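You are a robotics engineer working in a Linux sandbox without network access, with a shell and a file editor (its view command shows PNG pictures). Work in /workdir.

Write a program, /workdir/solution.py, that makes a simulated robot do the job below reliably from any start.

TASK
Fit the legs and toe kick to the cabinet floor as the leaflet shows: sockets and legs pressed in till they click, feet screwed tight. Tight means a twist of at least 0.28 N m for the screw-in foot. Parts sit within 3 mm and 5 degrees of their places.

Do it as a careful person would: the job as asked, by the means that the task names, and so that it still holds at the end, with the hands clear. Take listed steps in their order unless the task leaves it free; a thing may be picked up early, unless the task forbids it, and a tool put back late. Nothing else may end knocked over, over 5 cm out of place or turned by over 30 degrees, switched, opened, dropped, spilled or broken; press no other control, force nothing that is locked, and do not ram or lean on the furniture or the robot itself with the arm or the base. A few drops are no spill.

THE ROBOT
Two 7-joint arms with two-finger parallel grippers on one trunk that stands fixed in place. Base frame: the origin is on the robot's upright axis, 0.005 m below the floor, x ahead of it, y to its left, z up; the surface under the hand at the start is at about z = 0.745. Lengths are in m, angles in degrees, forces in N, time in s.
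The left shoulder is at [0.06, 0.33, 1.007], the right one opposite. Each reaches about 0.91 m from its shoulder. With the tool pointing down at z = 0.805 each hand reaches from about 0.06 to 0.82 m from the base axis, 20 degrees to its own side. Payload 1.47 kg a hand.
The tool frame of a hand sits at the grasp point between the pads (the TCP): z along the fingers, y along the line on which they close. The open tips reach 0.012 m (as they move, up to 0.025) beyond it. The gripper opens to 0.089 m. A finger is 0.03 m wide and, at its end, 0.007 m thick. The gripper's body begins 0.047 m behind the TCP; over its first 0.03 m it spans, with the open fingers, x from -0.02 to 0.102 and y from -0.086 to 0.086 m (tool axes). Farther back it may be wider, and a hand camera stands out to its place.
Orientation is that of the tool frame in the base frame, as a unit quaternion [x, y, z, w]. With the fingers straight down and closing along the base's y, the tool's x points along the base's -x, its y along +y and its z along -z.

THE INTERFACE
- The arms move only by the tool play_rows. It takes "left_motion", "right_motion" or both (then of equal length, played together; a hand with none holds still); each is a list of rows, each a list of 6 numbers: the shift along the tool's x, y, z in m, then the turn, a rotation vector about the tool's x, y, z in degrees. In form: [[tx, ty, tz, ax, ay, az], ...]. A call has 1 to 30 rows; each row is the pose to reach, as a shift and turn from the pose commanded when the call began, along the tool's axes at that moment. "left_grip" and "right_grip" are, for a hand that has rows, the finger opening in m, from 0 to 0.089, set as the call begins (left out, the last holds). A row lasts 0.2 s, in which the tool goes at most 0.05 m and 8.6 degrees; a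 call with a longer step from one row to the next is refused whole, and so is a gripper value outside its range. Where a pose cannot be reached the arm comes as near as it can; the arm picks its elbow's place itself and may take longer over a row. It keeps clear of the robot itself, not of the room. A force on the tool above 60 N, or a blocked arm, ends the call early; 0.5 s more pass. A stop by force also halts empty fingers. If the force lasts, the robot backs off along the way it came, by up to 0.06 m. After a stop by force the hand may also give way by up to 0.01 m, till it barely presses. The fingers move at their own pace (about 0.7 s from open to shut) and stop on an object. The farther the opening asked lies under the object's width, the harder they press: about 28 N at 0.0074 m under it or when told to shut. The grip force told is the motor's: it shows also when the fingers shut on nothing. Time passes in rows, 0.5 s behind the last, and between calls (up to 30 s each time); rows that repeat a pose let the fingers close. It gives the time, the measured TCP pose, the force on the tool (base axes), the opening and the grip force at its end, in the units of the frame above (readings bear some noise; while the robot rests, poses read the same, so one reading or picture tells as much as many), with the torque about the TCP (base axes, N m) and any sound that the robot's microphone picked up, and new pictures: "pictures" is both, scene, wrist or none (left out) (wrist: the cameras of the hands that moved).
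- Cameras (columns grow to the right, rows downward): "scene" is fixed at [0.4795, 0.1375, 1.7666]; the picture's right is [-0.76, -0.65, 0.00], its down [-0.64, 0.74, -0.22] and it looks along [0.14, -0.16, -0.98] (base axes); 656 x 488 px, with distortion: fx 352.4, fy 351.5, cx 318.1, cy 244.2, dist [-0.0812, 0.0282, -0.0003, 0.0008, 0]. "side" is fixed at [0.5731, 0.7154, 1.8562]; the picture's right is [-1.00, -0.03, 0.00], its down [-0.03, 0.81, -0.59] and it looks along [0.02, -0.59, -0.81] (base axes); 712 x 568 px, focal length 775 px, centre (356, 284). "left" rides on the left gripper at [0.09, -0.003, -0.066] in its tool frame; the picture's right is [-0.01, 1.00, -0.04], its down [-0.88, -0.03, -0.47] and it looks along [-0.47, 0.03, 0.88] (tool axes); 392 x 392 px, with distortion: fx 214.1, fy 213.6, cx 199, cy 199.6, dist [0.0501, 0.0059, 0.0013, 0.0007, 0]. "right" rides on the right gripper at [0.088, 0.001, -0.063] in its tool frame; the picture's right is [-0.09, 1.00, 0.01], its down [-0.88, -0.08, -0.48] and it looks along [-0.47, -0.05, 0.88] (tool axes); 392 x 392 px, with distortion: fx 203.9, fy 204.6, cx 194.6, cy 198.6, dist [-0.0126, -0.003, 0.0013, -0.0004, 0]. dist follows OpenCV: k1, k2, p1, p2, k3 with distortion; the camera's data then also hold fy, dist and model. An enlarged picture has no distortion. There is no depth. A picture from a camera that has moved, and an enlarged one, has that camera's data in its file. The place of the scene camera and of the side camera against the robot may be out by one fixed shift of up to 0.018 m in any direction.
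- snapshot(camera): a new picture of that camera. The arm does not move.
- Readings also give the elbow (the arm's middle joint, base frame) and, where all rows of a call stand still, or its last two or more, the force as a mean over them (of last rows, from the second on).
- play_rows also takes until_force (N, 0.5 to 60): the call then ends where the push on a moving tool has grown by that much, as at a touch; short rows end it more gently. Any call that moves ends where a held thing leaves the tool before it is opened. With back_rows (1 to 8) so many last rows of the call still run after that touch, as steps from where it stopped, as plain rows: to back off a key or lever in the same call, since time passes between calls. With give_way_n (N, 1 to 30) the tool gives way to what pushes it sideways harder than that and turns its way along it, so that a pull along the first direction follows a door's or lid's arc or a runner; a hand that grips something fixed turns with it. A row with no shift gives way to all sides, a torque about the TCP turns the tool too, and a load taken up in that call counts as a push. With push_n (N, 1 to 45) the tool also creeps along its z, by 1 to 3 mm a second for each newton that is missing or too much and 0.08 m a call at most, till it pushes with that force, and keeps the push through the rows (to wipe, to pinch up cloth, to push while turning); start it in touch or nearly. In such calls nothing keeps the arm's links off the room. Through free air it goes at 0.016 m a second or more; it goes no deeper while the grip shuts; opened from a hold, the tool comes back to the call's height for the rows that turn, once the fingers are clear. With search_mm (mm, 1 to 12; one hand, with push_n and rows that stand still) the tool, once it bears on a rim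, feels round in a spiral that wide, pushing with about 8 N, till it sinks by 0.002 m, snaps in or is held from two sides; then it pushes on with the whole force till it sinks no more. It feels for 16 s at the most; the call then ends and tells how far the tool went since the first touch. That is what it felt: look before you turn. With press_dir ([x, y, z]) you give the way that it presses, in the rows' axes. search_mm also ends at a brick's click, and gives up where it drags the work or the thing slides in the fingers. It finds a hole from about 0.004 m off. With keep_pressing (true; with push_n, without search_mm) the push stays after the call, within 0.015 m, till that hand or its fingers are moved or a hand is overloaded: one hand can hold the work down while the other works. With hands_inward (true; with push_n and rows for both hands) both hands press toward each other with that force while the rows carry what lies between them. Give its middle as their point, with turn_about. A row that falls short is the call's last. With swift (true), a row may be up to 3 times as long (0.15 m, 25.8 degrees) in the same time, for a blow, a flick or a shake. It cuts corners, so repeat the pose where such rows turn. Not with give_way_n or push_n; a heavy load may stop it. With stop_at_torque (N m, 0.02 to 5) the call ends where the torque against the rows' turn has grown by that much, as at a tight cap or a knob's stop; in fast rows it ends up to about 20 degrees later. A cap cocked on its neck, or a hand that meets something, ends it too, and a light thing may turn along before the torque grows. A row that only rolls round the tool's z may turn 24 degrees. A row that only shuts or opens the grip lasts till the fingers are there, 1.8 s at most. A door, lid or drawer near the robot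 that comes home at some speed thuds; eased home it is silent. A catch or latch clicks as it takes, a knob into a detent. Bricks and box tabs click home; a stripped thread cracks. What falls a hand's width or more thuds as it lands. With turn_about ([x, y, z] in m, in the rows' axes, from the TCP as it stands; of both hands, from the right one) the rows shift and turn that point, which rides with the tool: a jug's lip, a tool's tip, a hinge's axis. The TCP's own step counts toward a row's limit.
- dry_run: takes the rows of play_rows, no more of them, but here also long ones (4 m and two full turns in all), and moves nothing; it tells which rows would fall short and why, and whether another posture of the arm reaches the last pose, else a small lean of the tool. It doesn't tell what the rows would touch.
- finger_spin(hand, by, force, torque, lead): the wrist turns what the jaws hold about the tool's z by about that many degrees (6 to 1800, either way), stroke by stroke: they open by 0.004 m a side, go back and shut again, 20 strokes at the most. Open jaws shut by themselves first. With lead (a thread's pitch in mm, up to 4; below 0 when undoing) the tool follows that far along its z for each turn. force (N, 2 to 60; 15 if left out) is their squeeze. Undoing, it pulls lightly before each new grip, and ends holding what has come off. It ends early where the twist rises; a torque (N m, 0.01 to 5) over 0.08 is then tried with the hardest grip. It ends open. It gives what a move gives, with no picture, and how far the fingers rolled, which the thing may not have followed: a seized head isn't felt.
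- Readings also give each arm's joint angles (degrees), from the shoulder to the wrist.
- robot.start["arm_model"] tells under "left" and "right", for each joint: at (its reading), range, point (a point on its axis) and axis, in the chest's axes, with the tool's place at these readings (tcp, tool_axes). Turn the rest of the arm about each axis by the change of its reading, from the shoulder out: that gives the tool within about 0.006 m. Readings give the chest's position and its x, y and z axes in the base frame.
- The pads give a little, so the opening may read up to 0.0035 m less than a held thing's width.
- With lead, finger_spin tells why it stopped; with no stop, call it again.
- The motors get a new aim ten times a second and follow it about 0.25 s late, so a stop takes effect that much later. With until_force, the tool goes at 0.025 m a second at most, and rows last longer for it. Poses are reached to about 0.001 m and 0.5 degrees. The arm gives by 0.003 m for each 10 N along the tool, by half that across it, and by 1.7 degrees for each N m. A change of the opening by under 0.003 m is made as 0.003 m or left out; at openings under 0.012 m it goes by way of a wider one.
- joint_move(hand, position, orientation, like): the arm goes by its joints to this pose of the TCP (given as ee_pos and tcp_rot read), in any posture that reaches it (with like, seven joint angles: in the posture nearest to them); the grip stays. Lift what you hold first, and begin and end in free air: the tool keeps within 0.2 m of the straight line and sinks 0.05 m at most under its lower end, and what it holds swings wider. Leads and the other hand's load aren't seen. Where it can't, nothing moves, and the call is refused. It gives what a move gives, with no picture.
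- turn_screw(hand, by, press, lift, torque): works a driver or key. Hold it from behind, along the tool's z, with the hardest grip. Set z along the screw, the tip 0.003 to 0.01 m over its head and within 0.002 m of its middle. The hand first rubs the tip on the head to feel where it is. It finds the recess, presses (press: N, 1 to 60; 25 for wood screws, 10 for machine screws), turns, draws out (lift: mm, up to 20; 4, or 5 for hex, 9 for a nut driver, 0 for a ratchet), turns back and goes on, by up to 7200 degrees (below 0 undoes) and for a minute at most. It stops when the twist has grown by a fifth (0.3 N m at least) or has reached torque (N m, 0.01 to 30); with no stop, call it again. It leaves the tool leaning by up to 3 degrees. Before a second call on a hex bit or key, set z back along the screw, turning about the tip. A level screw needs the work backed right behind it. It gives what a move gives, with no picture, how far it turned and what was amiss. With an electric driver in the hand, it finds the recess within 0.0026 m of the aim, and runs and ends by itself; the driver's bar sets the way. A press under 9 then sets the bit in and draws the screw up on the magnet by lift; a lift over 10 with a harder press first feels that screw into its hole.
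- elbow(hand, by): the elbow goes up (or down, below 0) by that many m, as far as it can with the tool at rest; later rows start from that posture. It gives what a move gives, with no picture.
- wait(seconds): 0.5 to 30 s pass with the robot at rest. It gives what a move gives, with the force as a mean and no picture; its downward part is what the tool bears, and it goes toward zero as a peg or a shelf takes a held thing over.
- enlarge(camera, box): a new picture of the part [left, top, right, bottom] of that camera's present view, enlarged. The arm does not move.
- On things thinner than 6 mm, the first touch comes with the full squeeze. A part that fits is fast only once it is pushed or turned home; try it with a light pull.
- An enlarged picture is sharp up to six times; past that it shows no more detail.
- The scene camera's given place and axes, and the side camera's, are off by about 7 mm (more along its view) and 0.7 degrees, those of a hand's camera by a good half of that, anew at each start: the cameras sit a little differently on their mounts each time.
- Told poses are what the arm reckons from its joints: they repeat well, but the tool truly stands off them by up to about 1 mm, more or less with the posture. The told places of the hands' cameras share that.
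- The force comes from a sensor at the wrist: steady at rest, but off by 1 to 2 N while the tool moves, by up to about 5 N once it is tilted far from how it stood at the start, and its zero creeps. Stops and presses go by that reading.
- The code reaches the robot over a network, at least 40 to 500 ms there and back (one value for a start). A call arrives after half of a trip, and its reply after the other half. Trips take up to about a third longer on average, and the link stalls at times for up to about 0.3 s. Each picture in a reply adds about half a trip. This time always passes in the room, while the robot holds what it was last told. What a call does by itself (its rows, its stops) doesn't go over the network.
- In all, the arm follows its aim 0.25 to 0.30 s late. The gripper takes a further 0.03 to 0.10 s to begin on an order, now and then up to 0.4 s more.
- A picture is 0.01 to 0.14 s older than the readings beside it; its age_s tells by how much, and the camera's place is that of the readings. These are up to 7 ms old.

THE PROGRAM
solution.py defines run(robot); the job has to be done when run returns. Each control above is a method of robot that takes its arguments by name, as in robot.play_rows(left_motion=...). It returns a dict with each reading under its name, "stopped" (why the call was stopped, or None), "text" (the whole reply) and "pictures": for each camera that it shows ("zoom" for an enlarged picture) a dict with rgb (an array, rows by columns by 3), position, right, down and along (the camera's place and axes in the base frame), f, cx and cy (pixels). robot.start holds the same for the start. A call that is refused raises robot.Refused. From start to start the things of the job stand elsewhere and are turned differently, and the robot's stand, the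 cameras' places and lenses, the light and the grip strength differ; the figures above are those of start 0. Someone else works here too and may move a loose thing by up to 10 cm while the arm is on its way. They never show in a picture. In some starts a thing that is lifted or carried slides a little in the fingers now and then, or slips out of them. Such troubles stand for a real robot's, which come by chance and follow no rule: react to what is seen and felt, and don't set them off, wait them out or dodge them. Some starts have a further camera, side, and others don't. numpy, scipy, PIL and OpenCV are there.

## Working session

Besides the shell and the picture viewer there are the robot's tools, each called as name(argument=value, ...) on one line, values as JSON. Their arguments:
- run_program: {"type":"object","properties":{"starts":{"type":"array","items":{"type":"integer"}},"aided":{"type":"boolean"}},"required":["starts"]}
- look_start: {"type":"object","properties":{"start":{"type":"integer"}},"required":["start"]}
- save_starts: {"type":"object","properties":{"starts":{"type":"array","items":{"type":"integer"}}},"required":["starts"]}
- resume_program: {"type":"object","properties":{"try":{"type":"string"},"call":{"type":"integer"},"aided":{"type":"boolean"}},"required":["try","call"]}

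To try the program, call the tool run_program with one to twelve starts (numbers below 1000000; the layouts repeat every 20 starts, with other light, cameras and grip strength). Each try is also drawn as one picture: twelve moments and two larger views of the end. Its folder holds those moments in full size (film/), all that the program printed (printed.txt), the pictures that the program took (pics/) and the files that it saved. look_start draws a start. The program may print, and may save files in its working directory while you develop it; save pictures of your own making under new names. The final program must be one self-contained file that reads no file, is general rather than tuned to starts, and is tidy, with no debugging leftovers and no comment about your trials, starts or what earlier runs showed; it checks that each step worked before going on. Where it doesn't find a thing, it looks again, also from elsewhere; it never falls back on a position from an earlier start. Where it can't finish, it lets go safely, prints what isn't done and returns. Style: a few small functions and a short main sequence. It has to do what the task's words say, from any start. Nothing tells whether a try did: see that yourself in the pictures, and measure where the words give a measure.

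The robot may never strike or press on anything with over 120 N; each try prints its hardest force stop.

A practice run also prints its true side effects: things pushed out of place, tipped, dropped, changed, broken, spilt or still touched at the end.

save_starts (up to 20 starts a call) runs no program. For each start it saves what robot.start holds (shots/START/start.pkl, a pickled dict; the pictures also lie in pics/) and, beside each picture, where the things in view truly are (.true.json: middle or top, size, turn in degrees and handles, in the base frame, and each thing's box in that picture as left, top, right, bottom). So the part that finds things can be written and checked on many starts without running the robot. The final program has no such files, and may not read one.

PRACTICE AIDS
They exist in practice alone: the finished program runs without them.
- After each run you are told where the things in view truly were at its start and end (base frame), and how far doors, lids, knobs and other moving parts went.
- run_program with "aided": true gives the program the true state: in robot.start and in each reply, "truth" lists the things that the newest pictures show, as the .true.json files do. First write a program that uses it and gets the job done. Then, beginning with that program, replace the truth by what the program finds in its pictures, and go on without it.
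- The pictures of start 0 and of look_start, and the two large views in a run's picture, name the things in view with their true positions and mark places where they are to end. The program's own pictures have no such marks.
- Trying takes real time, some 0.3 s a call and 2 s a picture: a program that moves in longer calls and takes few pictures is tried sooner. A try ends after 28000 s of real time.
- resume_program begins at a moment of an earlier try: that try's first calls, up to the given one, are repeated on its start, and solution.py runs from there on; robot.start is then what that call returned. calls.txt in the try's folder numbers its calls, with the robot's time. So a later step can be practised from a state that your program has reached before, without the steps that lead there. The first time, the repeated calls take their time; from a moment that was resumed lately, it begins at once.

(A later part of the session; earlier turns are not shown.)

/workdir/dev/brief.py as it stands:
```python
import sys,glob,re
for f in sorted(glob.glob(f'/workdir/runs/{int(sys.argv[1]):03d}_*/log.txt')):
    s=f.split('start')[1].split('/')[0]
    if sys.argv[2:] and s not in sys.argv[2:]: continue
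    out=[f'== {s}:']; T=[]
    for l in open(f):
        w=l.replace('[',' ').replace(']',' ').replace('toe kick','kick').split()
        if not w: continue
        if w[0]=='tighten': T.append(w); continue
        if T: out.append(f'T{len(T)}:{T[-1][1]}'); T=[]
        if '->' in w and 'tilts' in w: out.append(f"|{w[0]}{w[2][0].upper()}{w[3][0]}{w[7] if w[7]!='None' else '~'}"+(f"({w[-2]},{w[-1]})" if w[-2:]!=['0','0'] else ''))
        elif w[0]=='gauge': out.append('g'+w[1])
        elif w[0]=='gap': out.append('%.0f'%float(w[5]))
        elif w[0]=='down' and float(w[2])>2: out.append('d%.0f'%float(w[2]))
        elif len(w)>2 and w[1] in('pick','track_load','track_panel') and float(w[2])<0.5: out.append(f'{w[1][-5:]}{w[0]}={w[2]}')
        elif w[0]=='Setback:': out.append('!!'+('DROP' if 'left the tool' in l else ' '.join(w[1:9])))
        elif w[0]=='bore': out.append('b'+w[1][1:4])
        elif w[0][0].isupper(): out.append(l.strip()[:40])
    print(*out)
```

run_program(starts=[40,41,44,45,46,47,48,50], aided=true)

```text
start 40: the program ran to its end; ended at 1348 s after 764 calls; force stops 0; side effects: none; picture: runs/023_start40/film.png
truly, at the start (base frame, m): cabinet floor panel middle [0.521, -0.009, 0.754], turned 180.0 degrees; toe kick middle [0.723, -0.021, 0.81], turned -98.0 degrees; leg socket middle [0.565, 0.294, 0.775], turned 86.0 degrees; leg socket middle [0.557, 0.187, 0.775], turned 86.0 degrees; leg socket middle [0.473, 0.3, 0.775], turned 86.0 degrees; leg socket middle [0.465, 0.194, 0.775], turned 86.0 degrees; cabinet leg middle [0.581, -0.273, 0.789], turned -148.0 degrees; cabinet leg middle [0.572, -0.364, 0.789], turned 157.0 degrees; cabinet leg middle [0.7, -0.273, 0.785], turned -85.0 degrees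; cabinet leg middle [0.788, -0.347, 0.762], turned -152.0 degrees; screw-in foot middle [0.421, -0.256, 0.77], turned -57.0 degrees; screw-in foot middle [0.411, -0.347, 0.77], turned 114.0 degrees; screw-in foot middle [0.51, -0.265, 0.77], turned 157.0 degrees; screw-in foot middle [0.509, -0.443, 0.764], turned 48.0 degrees; leg parts board middle [0.515, -0.312, 0.756], turned -96.0 degrees; leg socket parts board middle [0.515, 0.244, 0.756], turned -94.0 degrees
truly, at the end (base frame, m): cabinet floor panel middle [0.519, -0.009, 0.754], turned 180.0 degrees; toe kick middle [0.519, -0.063, 0.806], turned 180.0 degrees; leg socket middle [0.429, -0.049, 0.771], turned 1.0 degrees; leg socket middle [0.609, 0.073, 0.771], turned -180.0 degrees; leg socket middle [0.609, -0.05, 0.771], turned 180.0 degrees; leg socket middle [0.429, 0.073, 0.771], turned 0.0 degrees; cabinet leg middle [0.429, 0.073, 0.807], turned -66.0 degrees; cabinet leg middle [0.609, -0.05, 0.807], turned -169.0 degrees; cabinet leg middle [0.609, 0.073, 0.807], turned -55.0 degrees; cabinet leg middle [0.429, -0.049, 0.807], turned 4.0 degrees; screw-in foot middle [0.564, 0.173, 0.787], turned -72.0 degrees; screw-in foot middle [0.411, -0.347, 0.77], turned 114.0 degrees; screw-in foot middle [0.51, -0.165, 0.764], turned -76.0 degrees; screw-in foot middle [0.509, -0.443, 0.764], turned 48.0 degrees; leg parts board middle [0.515, -0.312, 0.756], turned -96.0 degrees
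[289] drop
[331] drop
[419] drop
[459] drop
[500] drop
[529] Setback: the panel is not where it was
[558] Setback: the panel is not where it was
[586] Setback: the panel is not where it was
[615] Setback: the panel is not where it was
[644] Setback: the panel is not where it was
[672] Setback: the panel is not where it was
[701] Setback: the panel is not where it was
[730] Setback: the panel is not where it was
[759] Setback: the panel is not where it was
[764] Not done: foot 1, foot 2, foot 3, foot 4
[764] calls 764 sim 1348.3 real 1340 cpu 210

start 41: the program ran to its end; ended at 1523 s after 790 calls; force stops 0; side effects: none; picture: runs/023_start41/film.png
truly, at the start (base frame, m): cabinet floor panel middle [0.361, 0.011, 0.755], turned -178.0 degrees; toe kick middle [0.563, 0.045, 0.812], turned -82.0 degrees; leg socket middle [0.422, 0.376, 0.777], turned 94.0 degrees; leg socket middle [0.461, 0.224, 0.777], turned -131.0 degrees; leg socket middle [0.33, 0.369, 0.777], turned 94.0 degrees; leg socket middle [0.251, 0.256, 0.764], turned 30.0 degrees; cabinet leg middle [0.46, -0.203, 0.79], turned -62.0 degrees; cabinet leg middle [0.366, -0.419, 0.764], turned 51.0 degrees; cabinet leg middle [0.519, -0.362, 0.764], turned -12.0 degrees; cabinet leg middle [0.583, -0.184, 0.764], turned 76.0 degrees; screw-in foot middle [0.298, -0.205, 0.772], turned -82.0 degrees; screw-in foot middle [0.299, -0.297, 0.772], turned 118.0 degrees; screw-in foot middle [0.388, -0.204, 0.772], turned -45.0 degrees; screw-in foot middle [0.39, -0.296, 0.772], turned 93.0 degrees; leg parts board middle [0.399, -0.25, 0.757], turned -89.0 degrees; toe kick parts board middle [0.578, 0.047, 0.765], turned -82.0 degrees
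truly, at the end (base frame, m): cabinet floor panel middle [0.359, 0.01, 0.755], turned -178.0 degrees; toe kick middle [0.563, 0.045, 0.812], turned -82.0 degrees; leg socket middle [0.451, -0.027, 0.773], turned -178.0 degrees; leg socket middle [0.446, 0.096, 0.773], turned 3.0 degrees; leg socket middle [0.266, 0.089, 0.773], turned 2.0 degrees; leg socket middle [0.27, -0.034, 0.773], turned -178.0 degrees; cabinet leg middle [0.457, -0.193, 0.79], turned -60.0 degrees; cabinet leg middle [0.27, -0.034, 0.809], turned 47.0 degrees; cabinet leg middle [0.451, -0.027, 0.809], turned -133.0 degrees; cabinet leg middle [0.583, -0.184, 0.764], turned 76.0 degrees; screw-in foot middle [0.295, -0.201, 0.772], turned -80.0 degrees; screw-in foot middle [0.3, -0.293, 0.772], turned 120.0 degrees; screw-in foot middle [0.385, -0.197, 0.772], turned -42.0 degrees; screw-in foot middle [0.39, -0.289, 0.772], turned 95.0 degrees; leg socket parts board middle [0.38, 0.319, 0.757], turned -86.0 degrees; yellow cloth middle [0.568, 0.613, 0.769], its own corners [[0.468, 0.554, 0.747], [0.567, 0.588, 0.747], [0.691, 0.699, 0.747], [0.552, 0.552, 0.747]], 25% lying open
[77] drop
[123] drop
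[173] drop
[231] drop
[278] drop
[378] REFUSED 378 joint_move it found no way there; nothing moved
[380] REFUSED 380 joint_move it found no way there; nothing moved
[382] REFUSED 382 joint_move it found no way there; nothing moved
[384] REFUSED 384 joint_move it found no way there; nothing moved
[384] Setback: it found no way there; nothing moved
[424] REFUSED 424 joint_move it found no way there; nothing moved
[426] REFUSED 426 joint_move it found no way there; nothing moved
[428] REFUSED 428 joint_move it found no way there; nothing moved
[430] REFUSED 430 joint_move it found no way there; nothing moved
[430] Setback: it found no way there; nothing moved
[432] OUT OF REACH 432
[559] Setback: the seat is not where it was
[628] Setback: a pose is out of reach
[671] Setback: the leg is not properly in the hand
[698] Setback: the panel is not where it was
[727] Setback: the panel is not where it was
[756] Setback: the panel is not where it was
[785] Setback: the panel is not where it was
[790] Not done: leg 1, leg 3, leg 4, toe kick 1, foot 1, foot 2, foot 3, foot 4
[790] calls 790 sim 1522.5 real 1591 cpu 310

start 44: the program ran to its end; ended at 1502 s after 814 calls; force stops 0; side effects: none; picture: runs/023_start44/film.png
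truly, at the start (base frame, m): cabinet floor panel middle [0.414, -0.026, 0.74], turned -89.0 degrees; toe kick middle [0.634, 0.011, 0.794], turned 87.0 degrees; leg socket middle [0.446, 0.328, 0.761], turned 94.0 degrees; leg socket middle [0.453, 0.228, 0.761], turned 94.0 degrees; leg socket middle [0.359, 0.322, 0.761], turned 94.0 degrees; leg socket middle [0.366, 0.222, 0.761], turned 94.0 degrees; cabinet leg middle [0.486, -0.196, 0.748], turned 15.0 degrees; cabinet leg middle [0.511, -0.352, 0.773], turned 0.0 degrees; cabinet leg middle [0.622, -0.43, 0.748], turned -28.0 degrees; cabinet leg middle [0.667, -0.306, 0.748], turned -158.0 degrees; screw-in foot middle [0.357, -0.266, 0.756], turned -13.0 degrees; screw-in foot middle [0.358, -0.353, 0.756], turned -156.0 degrees; screw-in foot middle [0.442, -0.265, 0.756], turned -73.0 degrees; screw-in foot middle [0.487, -0.465, 0.75], turned -165.0 degrees; leg parts board middle [0.452, -0.309, 0.742], turned -89.0 degrees; leg socket parts board middle [0.406, 0.275, 0.742], turned -86.0 degrees
truly, at the end (base frame, m): cabinet floor panel middle [0.409, -0.026, 0.74], turned -90.0 degrees; toe kick middle [0.634, 0.011, 0.794], turned 87.0 degrees; leg socket middle [0.333, -0.111, 0.757], turned 90.0 degrees; leg socket middle [0.447, 0.06, 0.757], turned 91.0 degrees; leg socket middle [0.449, -0.11, 0.757], turned -89.0 degrees; leg socket middle [0.331, 0.059, 0.757], turned 90.0 degrees; cabinet leg middle [0.333, -0.111, 0.791], turned 35.0 degrees; cabinet leg middle [0.331, 0.059, 0.791], turned 31.0 degrees; cabinet leg middle [0.65, -0.305, 0.748], turned 90.0 degrees; cabinet leg middle [0.449, -0.11, 0.791], turned 28.0 degrees; screw-in foot middle [0.357, -0.266, 0.756], turned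 -13.0 degrees; screw-in foot middle [0.358, -0.353, 0.756], turned -156.0 degrees; screw-in foot middle [0.442, -0.265, 0.756], turned -73.0 degrees; screw-in foot middle [0.487, -0.465, 0.75], turned -165.0 degrees; leg parts board middle [0.452, -0.309, 0.742], turned -89.0 degrees; leg socket parts board middle [0.405, 0.275, 0.742], turned -86.0 degrees
[108] drop
[365] drop
[400] Setback: the leg is not where it was
[445] drop
[504] Setback: no leg found that can be brought to a free seat
[579] Setback: the panel is not where it was
[606] Setback: the panel is not where it was
[635] Setback: the panel is not where it was
[664] Setback: the panel is not where it was
[693] Setback: the panel is not where it was
[722] Setback: the panel is not where it was
[751] Setback: the panel is not where it was
[780] Setback: the panel is not where it was
[809] Setback: the panel is not where it was
[814] Not done: leg 1, toe kick 1, foot 1, foot 2, foot 3, foot 4
[814] calls 814 sim 1502.0 real 1500 cpu 237

start 45: the program ran to its end; ended at 1657 s after 862 calls; force stops 0; side effects: none; picture: runs/023_start45/film.png
truly, at the start (base frame, m): cabinet floor panel middle [0.49, -0.028, 0.74], turned -86.0 degrees; toe kick middle [0.715, -0.002, 0.796], turned -94.0 degrees; leg socket middle [0.568, 0.336, 0.762], turned 97.0 degrees; leg socket middle [0.581, 0.23, 0.762], turned 97.0 degrees; leg socket middle [0.476, 0.325, 0.762], turned 97.0 degrees; leg socket middle [0.489, 0.219, 0.762], turned 97.0 degrees; cabinet leg middle [0.56, -0.464, 0.748], turned 50.0 degrees; cabinet leg middle [0.64, -0.338, 0.775], turned 153.0 degrees; cabinet leg middle [0.802, -0.247, 0.748], turned -72.0 degrees; cabinet leg middle [0.662, -0.415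, 0.771], turned 24.0 degrees; screw-in foot middle [0.474, -0.253, 0.756], turned 77.0 degrees; screw-in foot middle [0.478, -0.345, 0.756], turned 44.0 degrees; screw-in foot middle [0.565, -0.249, 0.756], turned -74.0 degrees; screw-in foot middle [0.569, -0.341, 0.756], turned 105.0 degrees; leg parts board middle [0.577, -0.294, 0.742], turned -87.0 degrees; leg socket parts board middle [0.528, 0.277, 0.742], turned -83.0 degrees
truly, at the end (base frame, m): cabinet floor panel middle [0.485, -0.028, 0.74], turned -86.0 degrees; toe kick middle [0.539, -0.024, 0.792], turned -86.0 degrees; leg socket middle [0.533, -0.115, 0.758], turned 94.0 degrees; leg socket middle [0.52, 0.065, 0.758], turned 94.0 degrees; leg socket middle [0.397, 0.056, 0.758], turned 95.0 degrees; leg socket middle [0.41, -0.124, 0.758], turned 94.0 degrees; cabinet leg middle [0.41, -0.124, 0.794], turned 25.0 degrees; cabinet leg middle [0.397, 0.056, 0.794], turned -167.0 degrees; cabinet leg middle [0.533, -0.115, 0.794], turned 37.0 degrees; cabinet leg middle [0.52, 0.065, 0.794], turned 82.0 degrees; screw-in foot middle [0.474, -0.253, 0.756], turned 77.0 degrees; screw-in foot middle [0.478, -0.345, 0.756], turned 44.0 degrees; screw-in foot middle [0.509, -0.192, 0.752], turned -157.0 degrees; screw-in foot middle [0.569, -0.341, 0.756], turned 105.0 degrees
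[78] drop
[127] drop
[240] Setback: the socket is not where it was
[312] drop
[391] Setback: the leg is not where it was
[554] drop
[644] drop
[686] drop
[712] Setback: the panel is not where it was
[741] Setback: the panel is not where it was
[770] Setback: the panel is not where it was
[799] Setback: the panel is not where it was
[828] Setback: the panel is not where it was
[857] Setback: the panel is not where it was
[862] Not done: foot 1, foot 2, foot 3, foot 4
[862] calls 862 sim 1657.4 real 1662 cpu 304

start 46: the program ran to its end; ended at 1504 s after 816 calls; force stops 0; side effects: legs leg2 was dropped, not set down; picture: runs/023_start46/film.png
truly, at the start (base frame, m): cabinet floor panel middle [0.475, -0.044, 0.757], turned -83.0 degrees; toe kick middle [0.663, 0.0, 0.815], turned -84.0 degrees; leg socket middle [0.501, 0.366, 0.779], turned 96.0 degrees; leg socket middle [0.512, 0.257, 0.779], turned 96.0 degrees; leg socket middle [0.406, 0.357, 0.779], turned 96.0 degrees; leg socket middle [0.417, 0.247, 0.779], turned 96.0 degrees; cabinet leg middle [0.516, -0.436, 0.765], turned -166.0 degrees; cabinet leg middle [0.615, -0.425, 0.765], turned 83.0 degrees; cabinet leg middle [0.802, -0.233, 0.765], turned 82.0 degrees; cabinet leg middle [0.794, -0.34, 0.765], turned -113.0 degrees; screw-in foot middle [0.427, -0.255, 0.773], turned 115.0 degrees; screw-in foot middle [0.435, -0.35, 0.773], turned 88.0 degrees; screw-in foot middle [0.519, -0.248, 0.773], turned 133.0 degrees; screw-in foot middle [0.527, -0.342, 0.773], turned 131.0 degrees; leg parts board middle [0.534, -0.294, 0.759], turned -85.0 degrees; toe kick parts board middle [0.679, 0.002, 0.766], turned -84.0 degrees
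truly, at the end (base frame, m): cabinet floor panel middle [0.471, -0.044, 0.757], turned -83.0 degrees; toe kick middle [0.663, 0.0, 0.815], turned -84.0 degrees; leg socket middle [0.524, -0.131, 0.775], turned -83.0 degrees; leg socket middle [0.502, 0.053, 0.775], turned 97.0 degrees; leg socket middle [0.398, -0.146, 0.775], turned 97.0 degrees; leg socket middle [0.376, 0.038, 0.775], turned 97.0 degrees; cabinet leg middle [0.398, -0.146, 0.812], turned 37.0 degrees; cabinet leg middle [0.629, -0.45, 0.765], turned -4.0 degrees; cabinet leg middle [0.815, -0.236, 0.765], turned -10.0 degrees; cabinet leg middle [0.524, -0.131, 0.812], turned 153.0 degrees; screw-in foot middle [0.427, -0.255, 0.773], turned 115.0 degrees; screw-in foot middle [0.435, -0.35, 0.773], turned 88.0 degrees; screw-in foot middle [0.519, -0.248, 0.773], turned 133.0 degrees; screw-in foot middle [0.527, -0.342, 0.773], turned 131.0 degrees; leg socket parts board middle [0.459, 0.307, 0.759], turned -84.0 degrees; yellow cloth middle [0.643, 0.578, 0.77], its own corners [[0.547, 0.512, 0.748], [0.643, 0.553, 0.748], [0.759, 0.673, 0.748], [0.63, 0.516, 0.748]], 25% lying open
[158] drop
[218] drop
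[265] drop
[374] drop
[419] Setback: the leg is not properly in the hand
[454] OUT OF REACH 454
[455] OUT OF REACH 455
[455] Setback: a pose is out of reach
[457] OUT OF REACH 457
[577] drop
[643] Setback: the panel is not where it was
[669] Setback: the panel is not where it was
[698] Setback: the panel is not where it was
[725] Setback: the panel is not where it was
[754] Setback: the panel is not where it was
[783] Setback: the panel is not where it was
[811] Setback: the panel is not where it was
[816] Not done: leg 1, leg 3, toe kick 1, foot 1, foot 2, foot 3, foot 4
[816] calls 816 sim 1503.7 real 1577 cpu 331

start 47: the program ran to its end; ended at 1204 s after 779 calls; force stops 0; side effects: none; picture: runs/023_start47/film.png
truly, at the start (base frame, m): cabinet floor panel middle [0.473, 0.076, 0.751], turned 11.0 degrees; toe kick middle [0.701, 0.105, 0.809], turned -77.0 degrees; leg socket middle [0.518, 0.43, 0.773], turned 93.0 degrees; leg socket middle [0.523, 0.32, 0.773], turned 93.0 degrees; leg socket middle [0.423, 0.425, 0.773], turned 93.0 degrees; leg socket middle [0.428, 0.316, 0.773], turned 93.0 degrees; cabinet leg middle [0.594, -0.147, 0.787], turned -173.0 degrees; cabinet leg middle [0.602, -0.241, 0.787], turned 162.0 degrees; cabinet leg middle [0.767, -0.165, 0.76], turned 70.0 degrees; cabinet leg middle [0.665, -0.235, 0.787], turned 110.0 degrees; screw-in foot middle [0.428, -0.162, 0.768], turned -18.0 degrees; screw-in foot middle [0.437, -0.256, 0.768], turned -26.0 degrees; screw-in foot middle [0.52, -0.153, 0.768], turned -130.0 degrees; screw-in foot middle [0.584, -0.334, 0.762], turned 174.0 degrees; leg parts board middle [0.535, -0.199, 0.753], turned -85.0 degrees; leg socket parts board middle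 [0.473, 0.373, 0.753], turned -87.0 degrees
truly, at the end (base frame, m): cabinet floor panel middle [0.469, 0.079, 0.751], turned 11.0 degrees; toe kick middle [0.459, 0.133, 0.805], turned 10.0 degrees; leg socket middle [0.575, 0.013, 0.769], turned 10.0 degrees; leg socket middle [0.552, 0.137, 0.769], turned -170.0 degrees; leg socket middle [0.393, -0.021, 0.769], turned 11.0 degrees; leg socket middle [0.37, 0.103, 0.769], turned -170.0 degrees; cabinet leg middle [0.552, 0.137, 0.806], turned -153.0 degrees; cabinet leg middle [0.393, -0.021, 0.806], turned -173.0 degrees; cabinet leg middle [0.37, 0.103, 0.806], turned -43.0 degrees; cabinet leg middle [0.575, 0.013, 0.806], turned 137.0 degrees; screw-in foot middle [0.393, -0.021, 0.85], turned 38.0 degrees; screw-in foot middle [0.436, -0.256, 0.768], turned -26.0 degrees; screw-in foot middle [0.52, -0.153, 0.768], turned -132.0 degrees; screw-in foot middle [0.584, -0.334, 0.762], turned 174.0 degrees; leg socket parts board middle [0.473, 0.373, 0.753], turned -87.0 degrees
[404] drop
[433] Setback: the panel is not where it was
[462] Setback: the panel is not where it was
[490] Setback: the panel is not where it was
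[518] Setback: the panel is not where it was
[547] Setback: the panel is not where it was
[575] Setback: the panel is not where it was
[603] Setback: the panel is not where it was
[632] Setback: the panel is not where it was
[660] Setback: the panel is not where it was
[689] Setback: the panel is not where it was
[717] Setback: the panel is not where it was
[745] Setback: the panel is not where it was
[774] Setback: the panel is not where it was
[779] Not done: foot 1, foot 2, foot 4
[779] calls 779 sim 1204.0 real 1260 cpu 100

start 48: the program ran to its end; ended at 1599 s after 808 calls; force stops 0; side effects: none; picture: runs/023_start48/film.png
truly, at the start (base frame, m): cabinet floor panel middle [0.436, 0.032, 0.754], turned -97.0 degrees; toe kick middle [0.634, 0.004, 0.811], turned -93.0 degrees; leg socket middle [0.564, 0.34, 0.776], turned 66.0 degrees; leg socket middle [0.52, 0.241, 0.776], turned 66.0 degrees; leg socket middle [0.478, 0.378, 0.776], turned 66.0 degrees; leg socket middle [0.434, 0.279, 0.776], turned 66.0 degrees; cabinet leg middle [0.523, -0.236, 0.789], turned 24.0 degrees; cabinet leg middle [0.509, -0.329, 0.789], turned -6.0 degrees; cabinet leg middle [0.687, -0.29, 0.762], turned -172.0 degrees; cabinet leg middle [0.668, -0.41, 0.762], turned 6.0 degrees; screw-in foot middle [0.36, -0.211, 0.771], turned -49.0 degrees; screw-in foot middle [0.346, -0.304, 0.771], turned -34.0 degrees; screw-in foot middle [0.451, -0.225, 0.771], turned 81.0 degrees; screw-in foot middle [0.506, -0.425, 0.764], turned 157.0 degrees; leg parts board middle [0.454, -0.273, 0.756], turned -99.0 degrees; toe kick parts board middle [0.65, 0.003, 0.763], turned -93.0 degrees
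truly, at the end (base frame, m): cabinet floor panel middle [0.435, 0.034, 0.754], turned -97.0 degrees; toe kick middle [0.634, 0.004, 0.811], turned -93.0 degrees; leg socket middle [0.465, -0.062, 0.772], turned -97.0 degrees; leg socket middle [0.488, 0.12, 0.772], turned 83.0 degrees; leg socket middle [0.341, -0.046, 0.772], turned -97.0 degrees; leg socket middle [0.365, 0.136, 0.772], turned 83.0 degrees; cabinet leg middle [0.523, -0.236, 0.789], turned 24.0 degrees; cabinet leg middle [0.488, 0.12, 0.81], turned 40.0 degrees; cabinet leg middle [0.341, -0.046, 0.808], turned -113.0 degrees; cabinet leg middle [0.465, -0.062, 0.808], turned -147.0 degrees; screw-in foot middle [0.36, -0.211, 0.771], turned -49.0 degrees; screw-in foot middle [0.346, -0.304, 0.771], turned -34.0 degrees; screw-in foot middle [0.451, -0.225, 0.771], turned 81.0 degrees; screw-in foot middle [0.506, -0.425, 0.764], turned 157.0 degrees; leg socket parts board middle [0.499, 0.31, 0.756], turned -114.0 degrees; leg parts board middle [0.454, -0.273, 0.756], turned -99.0 degrees
[91] drop
[147] drop
[227] drop
[441] REFUSED 441 joint_move it found no way there; nothing moved
[445] drop
[546] Setback: the panel is not where it was
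[572] Setback: the panel is not where it was
[601] Setback: the panel is not where it was
[630] Setback: the panel is not where it was
[659] Setback: the panel is not where it was
[687] Setback: the panel is not where it was
[716] Setback: the panel is not where it was
[745] Setback: the panel is not where it was
[774] Setback: the panel is not where it was
[803] Setback: the panel is not where it was
[808] Not done: leg 1, leg 3, toe kick 1, foot 1, foot 2, foot 3, foot 4
[808] calls 808 sim 1598.8 real 1477 cpu 195

start 50: the program ran to its end; ended at 1469 s after 800 calls; force stops 0; side effects: none; picture: runs/023_start50/film.png
truly, at the start (base frame, m): cabinet floor panel middle [0.491, -0.064, 0.749], turned -96.0 degrees; toe kick middle [0.694, -0.094, 0.801], turned -107.0 degrees; leg socket middle [0.612, 0.25, 0.769], turned 73.0 degrees; leg socket middle [0.583, 0.156, 0.769], turned 73.0 degrees; leg socket middle [0.42, 0.242, 0.757], turned 107.0 degrees; leg socket middle [0.501, 0.181, 0.769], turned 73.0 degrees; cabinet leg middle [0.554, -0.503, 0.756], turned 47.0 degrees; cabinet leg middle [0.54, -0.409, 0.781], turned 81.0 degrees; cabinet leg middle [0.592, -0.32, 0.781], turned 139.0 degrees; cabinet leg middle [0.655, -0.472, 0.756], turned -164.0 degrees; screw-in foot middle [0.385, -0.332, 0.764], turned 166.0 degrees; screw-in foot middle [0.39, -0.417, 0.764], turned -69.0 degrees; screw-in foot middle [0.466, -0.522, 0.758], turned 136.0 degrees; screw-in foot middle [0.473, -0.413, 0.764], turned 33.0 degrees; leg parts board middle [0.481, -0.369, 0.751], turned -87.0 degrees; leg socket parts board middle [0.557, 0.216, 0.751], turned -107.0 degrees
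truly, at the end (base frame, m): cabinet floor panel middle [0.486, -0.064, 0.749], turned -96.0 degrees; toe kick middle [0.537, -0.069, 0.797], turned -95.0 degrees; leg socket middle [0.402, -0.14, 0.765], turned -96.0 degrees; leg socket middle [0.515, -0.152, 0.765], turned 84.0 degrees; leg socket middle [0.419, 0.027, 0.765], turned 84.0 degrees; leg socket middle [0.533, 0.015, 0.765], turned 85.0 degrees; cabinet leg middle [0.419, 0.027, 0.798], turned -46.0 degrees; cabinet leg middle [0.533, 0.015, 0.798], turned -78.0 degrees; cabinet leg middle [0.402, -0.14, 0.798], turned -171.0 degrees; cabinet leg middle [0.515, -0.152, 0.798], turned 24.0 degrees; screw-in foot middle [0.385, -0.332, 0.764], turned 166.0 degrees; screw-in foot middle [0.39, -0.417, 0.764], turned -69.0 degrees; screw-in foot middle [0.466, -0.522, 0.758], turned 136.0 degrees; screw-in foot middle [0.474, -0.413, 0.764], turned 33.0 degrees; leg parts board middle [0.48, -0.369, 0.751], turned -87.0 degrees
[75] drop
[124] drop
[170] drop
[396] drop
[442] drop
[571] Setback: the panel is not where it was
[597] Setback: the panel is not where it was
[625] Setback: the panel is not where it was
[653] Setback: the panel is not where it was
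[682] Setback: the panel is not where it was
[709] Setback: the panel is not where it was
[738] Setback: the panel is not where it was
[767] Setback: the panel is not where it was
[795] Setback: the panel is not where it was
[800] Not done: foot 1, foot 2, foot 3, foot 4
[800] calls 800 sim 1469.2 real 1491 cpu 203
```

```bash
cd /workdir; python3 dev/brief.py 23 2>&1 | head -150
```

```text
== 40: b.16 b.65 b.38 b.37 |65Rs3 g0.2 8 10 1 |97Ls2 g0.0 2 |122Ls1 g-0.3 1 |144Ls0 g-0.2 1 |167Rl~(15,15) |184Rl1(52,38) g-0.3 2 |213Rl0 g-0.7 1 |241Rl2 g-0.8 1 |269Rl3 !!DROP b.16 |320Rl3 !!DROP b.32 |361Rl3 g-0.9 1 |387Rk0(30,30) g5.0 1 |406Rf1 !!DROP |445Lf1 !!DROP panel488=0.41 panel488=0.41 panel488=0.41 panel488=0.41 |488Lf3 !!DROP panel529=0.19 panel529=0.19 panel529=0.19 panel529=0.19 !!the panel is not where it was panel558=0.15 panel558=0.22 panel558=0.14 panel558=0.22 !!the panel is not where it was panel586=0.16 panel586=0.20 panel586=0.16 panel586=0.22 !!the panel is not where it was panel615=0.16 panel615=0.21 panel615=0.17 panel615=0.21 !!the panel is not where it was panel644=0.14 panel644=0.17 panel644=0.16 panel644=0.18 !!the panel is not where it was panel672=0.17 panel672=0.19 panel672=0.16 panel672=0.22 !!the panel is not where it was panel701=0.15 panel701=0.23 panel701=0.14 panel701=0.15 !!the panel is not where it was panel730=0.19 panel730=0.22 panel730=0.15 panel730=0.19 !!the panel is not where it was panel759=0.18 panel759=0.17 panel759=0.16 panel759=0.25 !!the panel is not where it was Not done: foot 1, foot 2, foot 3, foot 4
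== 41: b.16 b.03 b.01 b.25 |63Rs2 !!DROP b.03 b.19 b.01 b.16 |113Rs2 !!DROP b.25 b.03 b.18 b.00 |159Rs2 g-1.1 !!DROP b.02 b.01 b.25 |217Rs3(15,15) !!DROP b.03 b.20 b.01 b.15 |267Rs3 !!DROP b.03 b.01 b.16 b.20 |314Rs3 g-1.0 8 10 1 |346Ls0 g0.6 1 |372Rs1(25,0) REFUSED 378 joint_move it found no way t REFUSED 380 joint_move it found no way t REFUSED 382 joint_move it found no way t REFUSED 384 joint_move it found no way t !!it found no way there; nothing moved b.03 b.19 b.00 b.15 |421Rs1(25,0) REFUSED 424 joint_move it found no way t REFUSED 426 joint_move it found no way t REFUSED 428 joint_move it found no way t REFUSED 430 joint_move it found no way t !!it found no way there; nothing moved OUT OF REACH 432 b.03 b.24 b.18 b.01 |467Rs1(10,15) g0.1 1 |498Rl1(60,30) g-0.4 2 |529Ll0(52,38) d17 d17 d4 g-7.5 !!the seat is not where it was b.20 b.01 b.37 |597Ll0(52,38) d4 g4.4 3 !!a pose is out of reach panel657=0.34 panel657=0.42 panel657=0.42 panel657=0.42 b.19 b.25 b.27 |665Rl0(41,41) !!the leg is not properly in the hand panel698=0.18 panel698=0.30 panel698=0.19 panel698=0.19 !!the panel is not where it was panel727=0.15 panel727=0.25 panel727=0.22 panel727=0.27 !!the panel is not where it was panel756=0.18 panel756=0.29 panel756=0.19 panel756=0.22 !!the panel is not where it was panel785=0.18 panel785=0.35 panel785=0.19 panel785=0.28 !!the panel is not where it was Not done: leg 1, leg 3, leg 4, toe kick 
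== 44: b.31 b.28 b.27 b.57 |64Rs2 g-0.6 1 |88Rs0 !!DROP b.32 b.28 b.53 b.02 |147Ls0 g-1.7 1 |171Ls3 g-1.0 10 10 1 |206Rs1(15,15) g-1.3 8 9 10 g0.1 1 |258Rl~(15,0) d15 d9 |279Rl3(52,38) g0.3 1 |309Rl1(45,45) d10 d6 d4 g0.2 1 |350Rl0 !!DROP b.03 b.28 |397Rl~ pick400=0.17 !!the leg is not where it was b.30 b.03 |433Rl~(15,15) !!DROP b.03 |475Rl2(47,45) g0.1 1 !!no leg found that can be brought to b.01 |536Rl~(30,0) |551Rl0(52,38) panel567=0.38 panel567=0.38 g0.7 _load571=0.46 panel571=0.24 panel571=0.20 !!the panel is not where it was panel606=0.16 panel606=0.18 panel606=0.12 panel606=0.11 !!the panel is not where it was panel635=0.12 panel635=0.20 panel635=0.10 panel635=0.10 !!the panel is not where it was panel664=0.17 panel664=0.20 panel664=0.08 panel664=0.20 !!the panel is not where it was panel693=0.12 panel693=0.21 panel693=0.09 panel693=0.15 !!the panel is not where it was panel722=0.11 panel722=0.16 panel722=0.11 panel722=0.19 !!the panel is not where it was panel751=0.16 panel751=0.20 panel751=0.10 panel751=0.14 !!the panel is not where it was panel780=0.13 panel780=0.20 panel780=0.09 panel780=0.15 !!the panel is not where it was panel809=0.18 panel809=0.20 panel809=0.09 panel809=0.19 !!the panel is not where it was Not done: leg 1, toe kick 1, foot 1, foo
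== 45: b.26 b.25 b.22 b.18 |66Rs0 !!DROP b.27 b.25 b.29 b.84 |116Rs0(20,0) !!DROP b.27 b.25 b.84 b.32 |166Ls0 g-0.2 1 |192Ls2 g0.1 1 |215Ls1 g0.1 1 |237Ls3(30,15) pick240=0.21 !!the socket is not where it was b.24 b.40 b.27 b.80 |282Ls3(25,0) d18 d16 d14 d11 d9 d7 !!DROP b.25 b.26 b.28 b.84 |354Rs3(10,15) g-0.6 1 |385Rl~(21,15) pick391=0.16 !!the leg is not where it was b.25 b.02 b.82 b.26 |427Rl~(15,0) |440Rl1(52,38) g0.4 1 |473Rl~(15,15) |485Rl3(52,38) g-0.0 1 |515Rl0 g-0.9 1 |543Rl2 !!DROP b.8 |585Rl2 g-1.5 1 |613Rk0(30,30) g-0.9 0 |631Rf1 !!DROP panel670=0.42 panel670=0.43 panel670=0.43 panel670=0.43 |670Rf1 panel682=0.26 panel682=0.29 !!DROP panel712=0.18 panel712=0.27 panel712=0.26 panel712=0.26 !!the panel is not where it was panel741=0.24 panel741=0.24 panel741=0.25 panel741=0.24 !!the panel is not where it was panel770=0.17 panel770=0.25 panel770=0.18 panel770=0.25 !!the panel is not where it was panel799=0.18 panel799=0.26 panel799=0.26 panel799=0.26 !!the panel is not where it was panel828=0.24 panel828=0.26 panel828=0.22 panel828=0.28 !!the panel is not where it was panel857=0.22 panel857=0.27 panel857=0.20 panel857=0.27 !!the panel is not where it was Not done: foot 1, foot 2, foot 3, foot 4
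== 46: b.24 b.23 b.10 b.01 |65Rs2 g0.1 9 11 1 |101Ls0 g-0.8 9 10 10 g0.5 1 |145Ls1 !!DROP b.11 b.23 b.28 b.02 |197Rs1 !!DROP b.26 b.24 b.02 b.10 |254Rs1(15,15) !!DROP b.27 b.24 b.02 b.10 |302Rs1 g-1.2 1 |324Ls3 g-0.4 9 _load345=0.48 9 1 |359Rl~(15,0) !!DROP b.24 b.12 b.15 b.29 |411Rl~(30,0) pick416=0.42 !!the leg is not properly in the hand b.25 b.10 OUT OF REACH 454 OUT OF REACH 455 !!a pose is out of reach OUT OF REACH 457 b.23 b.10 b.07 |493Rl~(15,15) |507Rl1(52,38) g-0.2 2 |537Rl3(45,45) g0.0 1 |565Rl2(54,38) !!DROP b.04 b.30 |610Rl0(54,38) g0.1 22 panel631=0.43 panel631=0.44 23 panel636=0.16 panel636=0.19 !!the panel is not where it was panel669=0.15 panel669=0.25 panel669=0.10 panel669=0.08 !!the panel is not where it was panel698=0.15 panel698=0.24 panel698=0.10 panel698=0.12 !!the panel is not where it was panel725=0.17 panel725=0.25 panel725=0.09 panel725=0.18 !!the panel is not where it was panel754=0.15 panel754=0.25 panel754=0.09 panel754=0.11 !!the panel is not where it was panel783=0.14 panel783=0.24 panel783=0.10 panel783=0.10 !!the panel is not where it was panel811=0.22 panel811=0.24 panel811=0.09 panel811=0.14 !!the panel is not where it was Not done: leg 1, leg 3, toe kick 1, foot
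== 47: b.02 b.52 b.63 b.68 |67Ls1 g-0.7 1 |90Ls3 g-0.6 1 |114Ls0 g-1.2 9 10 1 |146Ls2 g-0.7 9 10 1 |179Rl~(15,15) |196Ll0(52,38) g0.2 1 |226Rl3 g-1.3 1 |257Rl2 g-0.1 1 |285Rl1 g-0.3 1 |313Lk0(15,15) g-0.4 0 |336Lf2 g-0.4 12 T7:0.63 |384Lf3 panel393=0.44 panel393=0.44 !!DROP panel433=0.18 panel433=0.18 panel433=0.19 panel433=0.22 !!the panel is not where it was panel462=0.19 panel462=0.20 panel462=0.07 panel462=0.07 !!the panel is not where it was panel490=0.21 panel490=0.23 panel490=0.20 panel490=0.21 !!the panel is not where it was panel518=0.19 panel518=0.21 panel518=0.06 panel518=0.06 !!the panel is not where it was panel547=0.19 panel547=0.20 panel547=0.06 panel547=0.07 !!the panel is not where it was panel575=0.18 panel575=0.23 panel575=0.18 panel575=0.23 !!the panel is not where it was panel603=0.19 panel603=0.18 panel603=0.06 panel603=0.09 !!the panel is not where it was panel632=0.19 panel632=0.23 panel632=0.20 panel632=0.19 !!the panel is not where it was panel660=0.18 panel660=0.22 panel660=0.20 panel660=0.23 !!the panel is not where it was panel689=0.18 panel689=0.17 panel689=0.05 panel689=0.05 !!the panel is not where it was panel717=0.17 panel717=0.19 panel717=0.17 panel717=0.19 !!the panel is not where it was panel745=0.20 panel745=0.22 panel745=0.06 panel745=0.07 !!the panel is not where it was panel774=0.20 panel774=0.19 panel774=0.06 panel774=0.06 !!the panel is not where it was Not done: foot 1, foot 2, foot 4
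== 48: b.00 b.25 b.20 b.51 |71Ls0 !!DROP b.00 b.25 b.51 b.24 |135Ls0 !!DROP b.01 b.25 b.24 b.46 |192Rs0 g-0.9 1 |214Rs2(15,15) !!DROP b.01 b.25 b.44 b.18 |269Rs2 g-0.9 8 10 9 g-0.2 8 8 8 10 1 |331Ls1 g-0.1 1 |357Ls3 g-0.6 1 |382Rl~ |399Rl1(45,45) g-0.1 1 |430Rl3(45,45) REFUSED 441 joint_move it found no way t !!DROP b.29 b.44 b.25 |481Rl~(15,15) |494Rl3(52,38) g0.8 2 |522Rl0 g-0.5 panel537=0.43 panel537=0.43 2 panel546=0.20 panel546=0.25 !!the panel is not where it was panel572=0.17 panel572=0.20 panel572=0.16 panel572=0.20 !!the panel is not where it was panel601=0.16 panel601=0.16 panel601=0.15 panel601=0.20 !!the panel is not where it was panel630=0.19 panel630=0.19 panel630=0.19 panel630=0.18 !!the panel is not where it was panel659=0.17 panel659=0.17 panel659=0.15 panel659=0.23 !!the panel is not where it was panel687=0.16 panel687=0.19 panel687=0.15 panel687=0.23 !!the panel is not where it was panel716=0.19 panel716=0.21 panel716=0.17 panel716=0.21 !!the panel is not where it was panel745=0.18 panel745=0.18 panel745=0.17 panel745=0.24 !!the panel is not where it was panel774=0.17 panel774=0.17 panel774=0.14 panel774=0.22 !!the panel is not where it was panel803=0.17 panel803=0.21 panel803=0.17 panel803=0.21 !!the panel is not where it was Not done: leg 1, leg 3, toe kick 1, foot
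== 50: b.26 b.18 b.20 b.53 |64Rs2 !!DROP b.26 b.18 b.11 b.42 |111Rs2 !!DROP b.26 b.18 b.43 b.13 |159Rs2 !!DROP b.26 b.18 b.13 b.43 |206Rs2 g-2.7 1 |228Rs0(15,0) g-0.4 1 |250Ls1 g-0.9 1 |277Ls3 g-0.8 2 |301Rl~(15,15) |317Ll2(52,38) g1.6 1 |346Rl1(52,38) g-0.6 1 |378Rl3 !!DROP b.32 b.42 |429Rl~(6,0) !!DROP b.04 b.43 |474Rl0(52,38) g-0.7 1 |504Rl3 g-1.0 -0 |531Rk0 g-0.6 0 |549Rf1 panel561=0.46 panel561=0.46 g-0.6 panel565=0.27 panel565=0.27 !!the panel is not where it was panel597=0.27 panel597=0.33 panel597=0.23 panel597=0.33 !!the panel is not where it was panel625=0.28 panel625=0.29 panel625=0.28 panel625=0.29 !!the panel is not where it was panel653=0.25 panel653=0.33 panel653=0.25 panel653=0.33 !!the panel is not where it was panel682=0.28 panel682=0.30 panel682=0.24 panel682=0.30 !!the panel is not where it was panel709=0.20 panel709=0.27 panel709=0.23 panel709=0.28 !!the panel is not where it was panel738=0.25 panel738=0.33 panel738=0.23 panel738=0.33 !!the panel is not where it was panel767=0.21 panel767=0.26 panel767=0.25 panel767=0.25 !!the panel is not where it was panel795=0.24 panel795=0.28 panel795=0.22 panel795=0.29 !!the panel is not where it was Not done: foot 1, foot 2, foot 3, foot 4
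```

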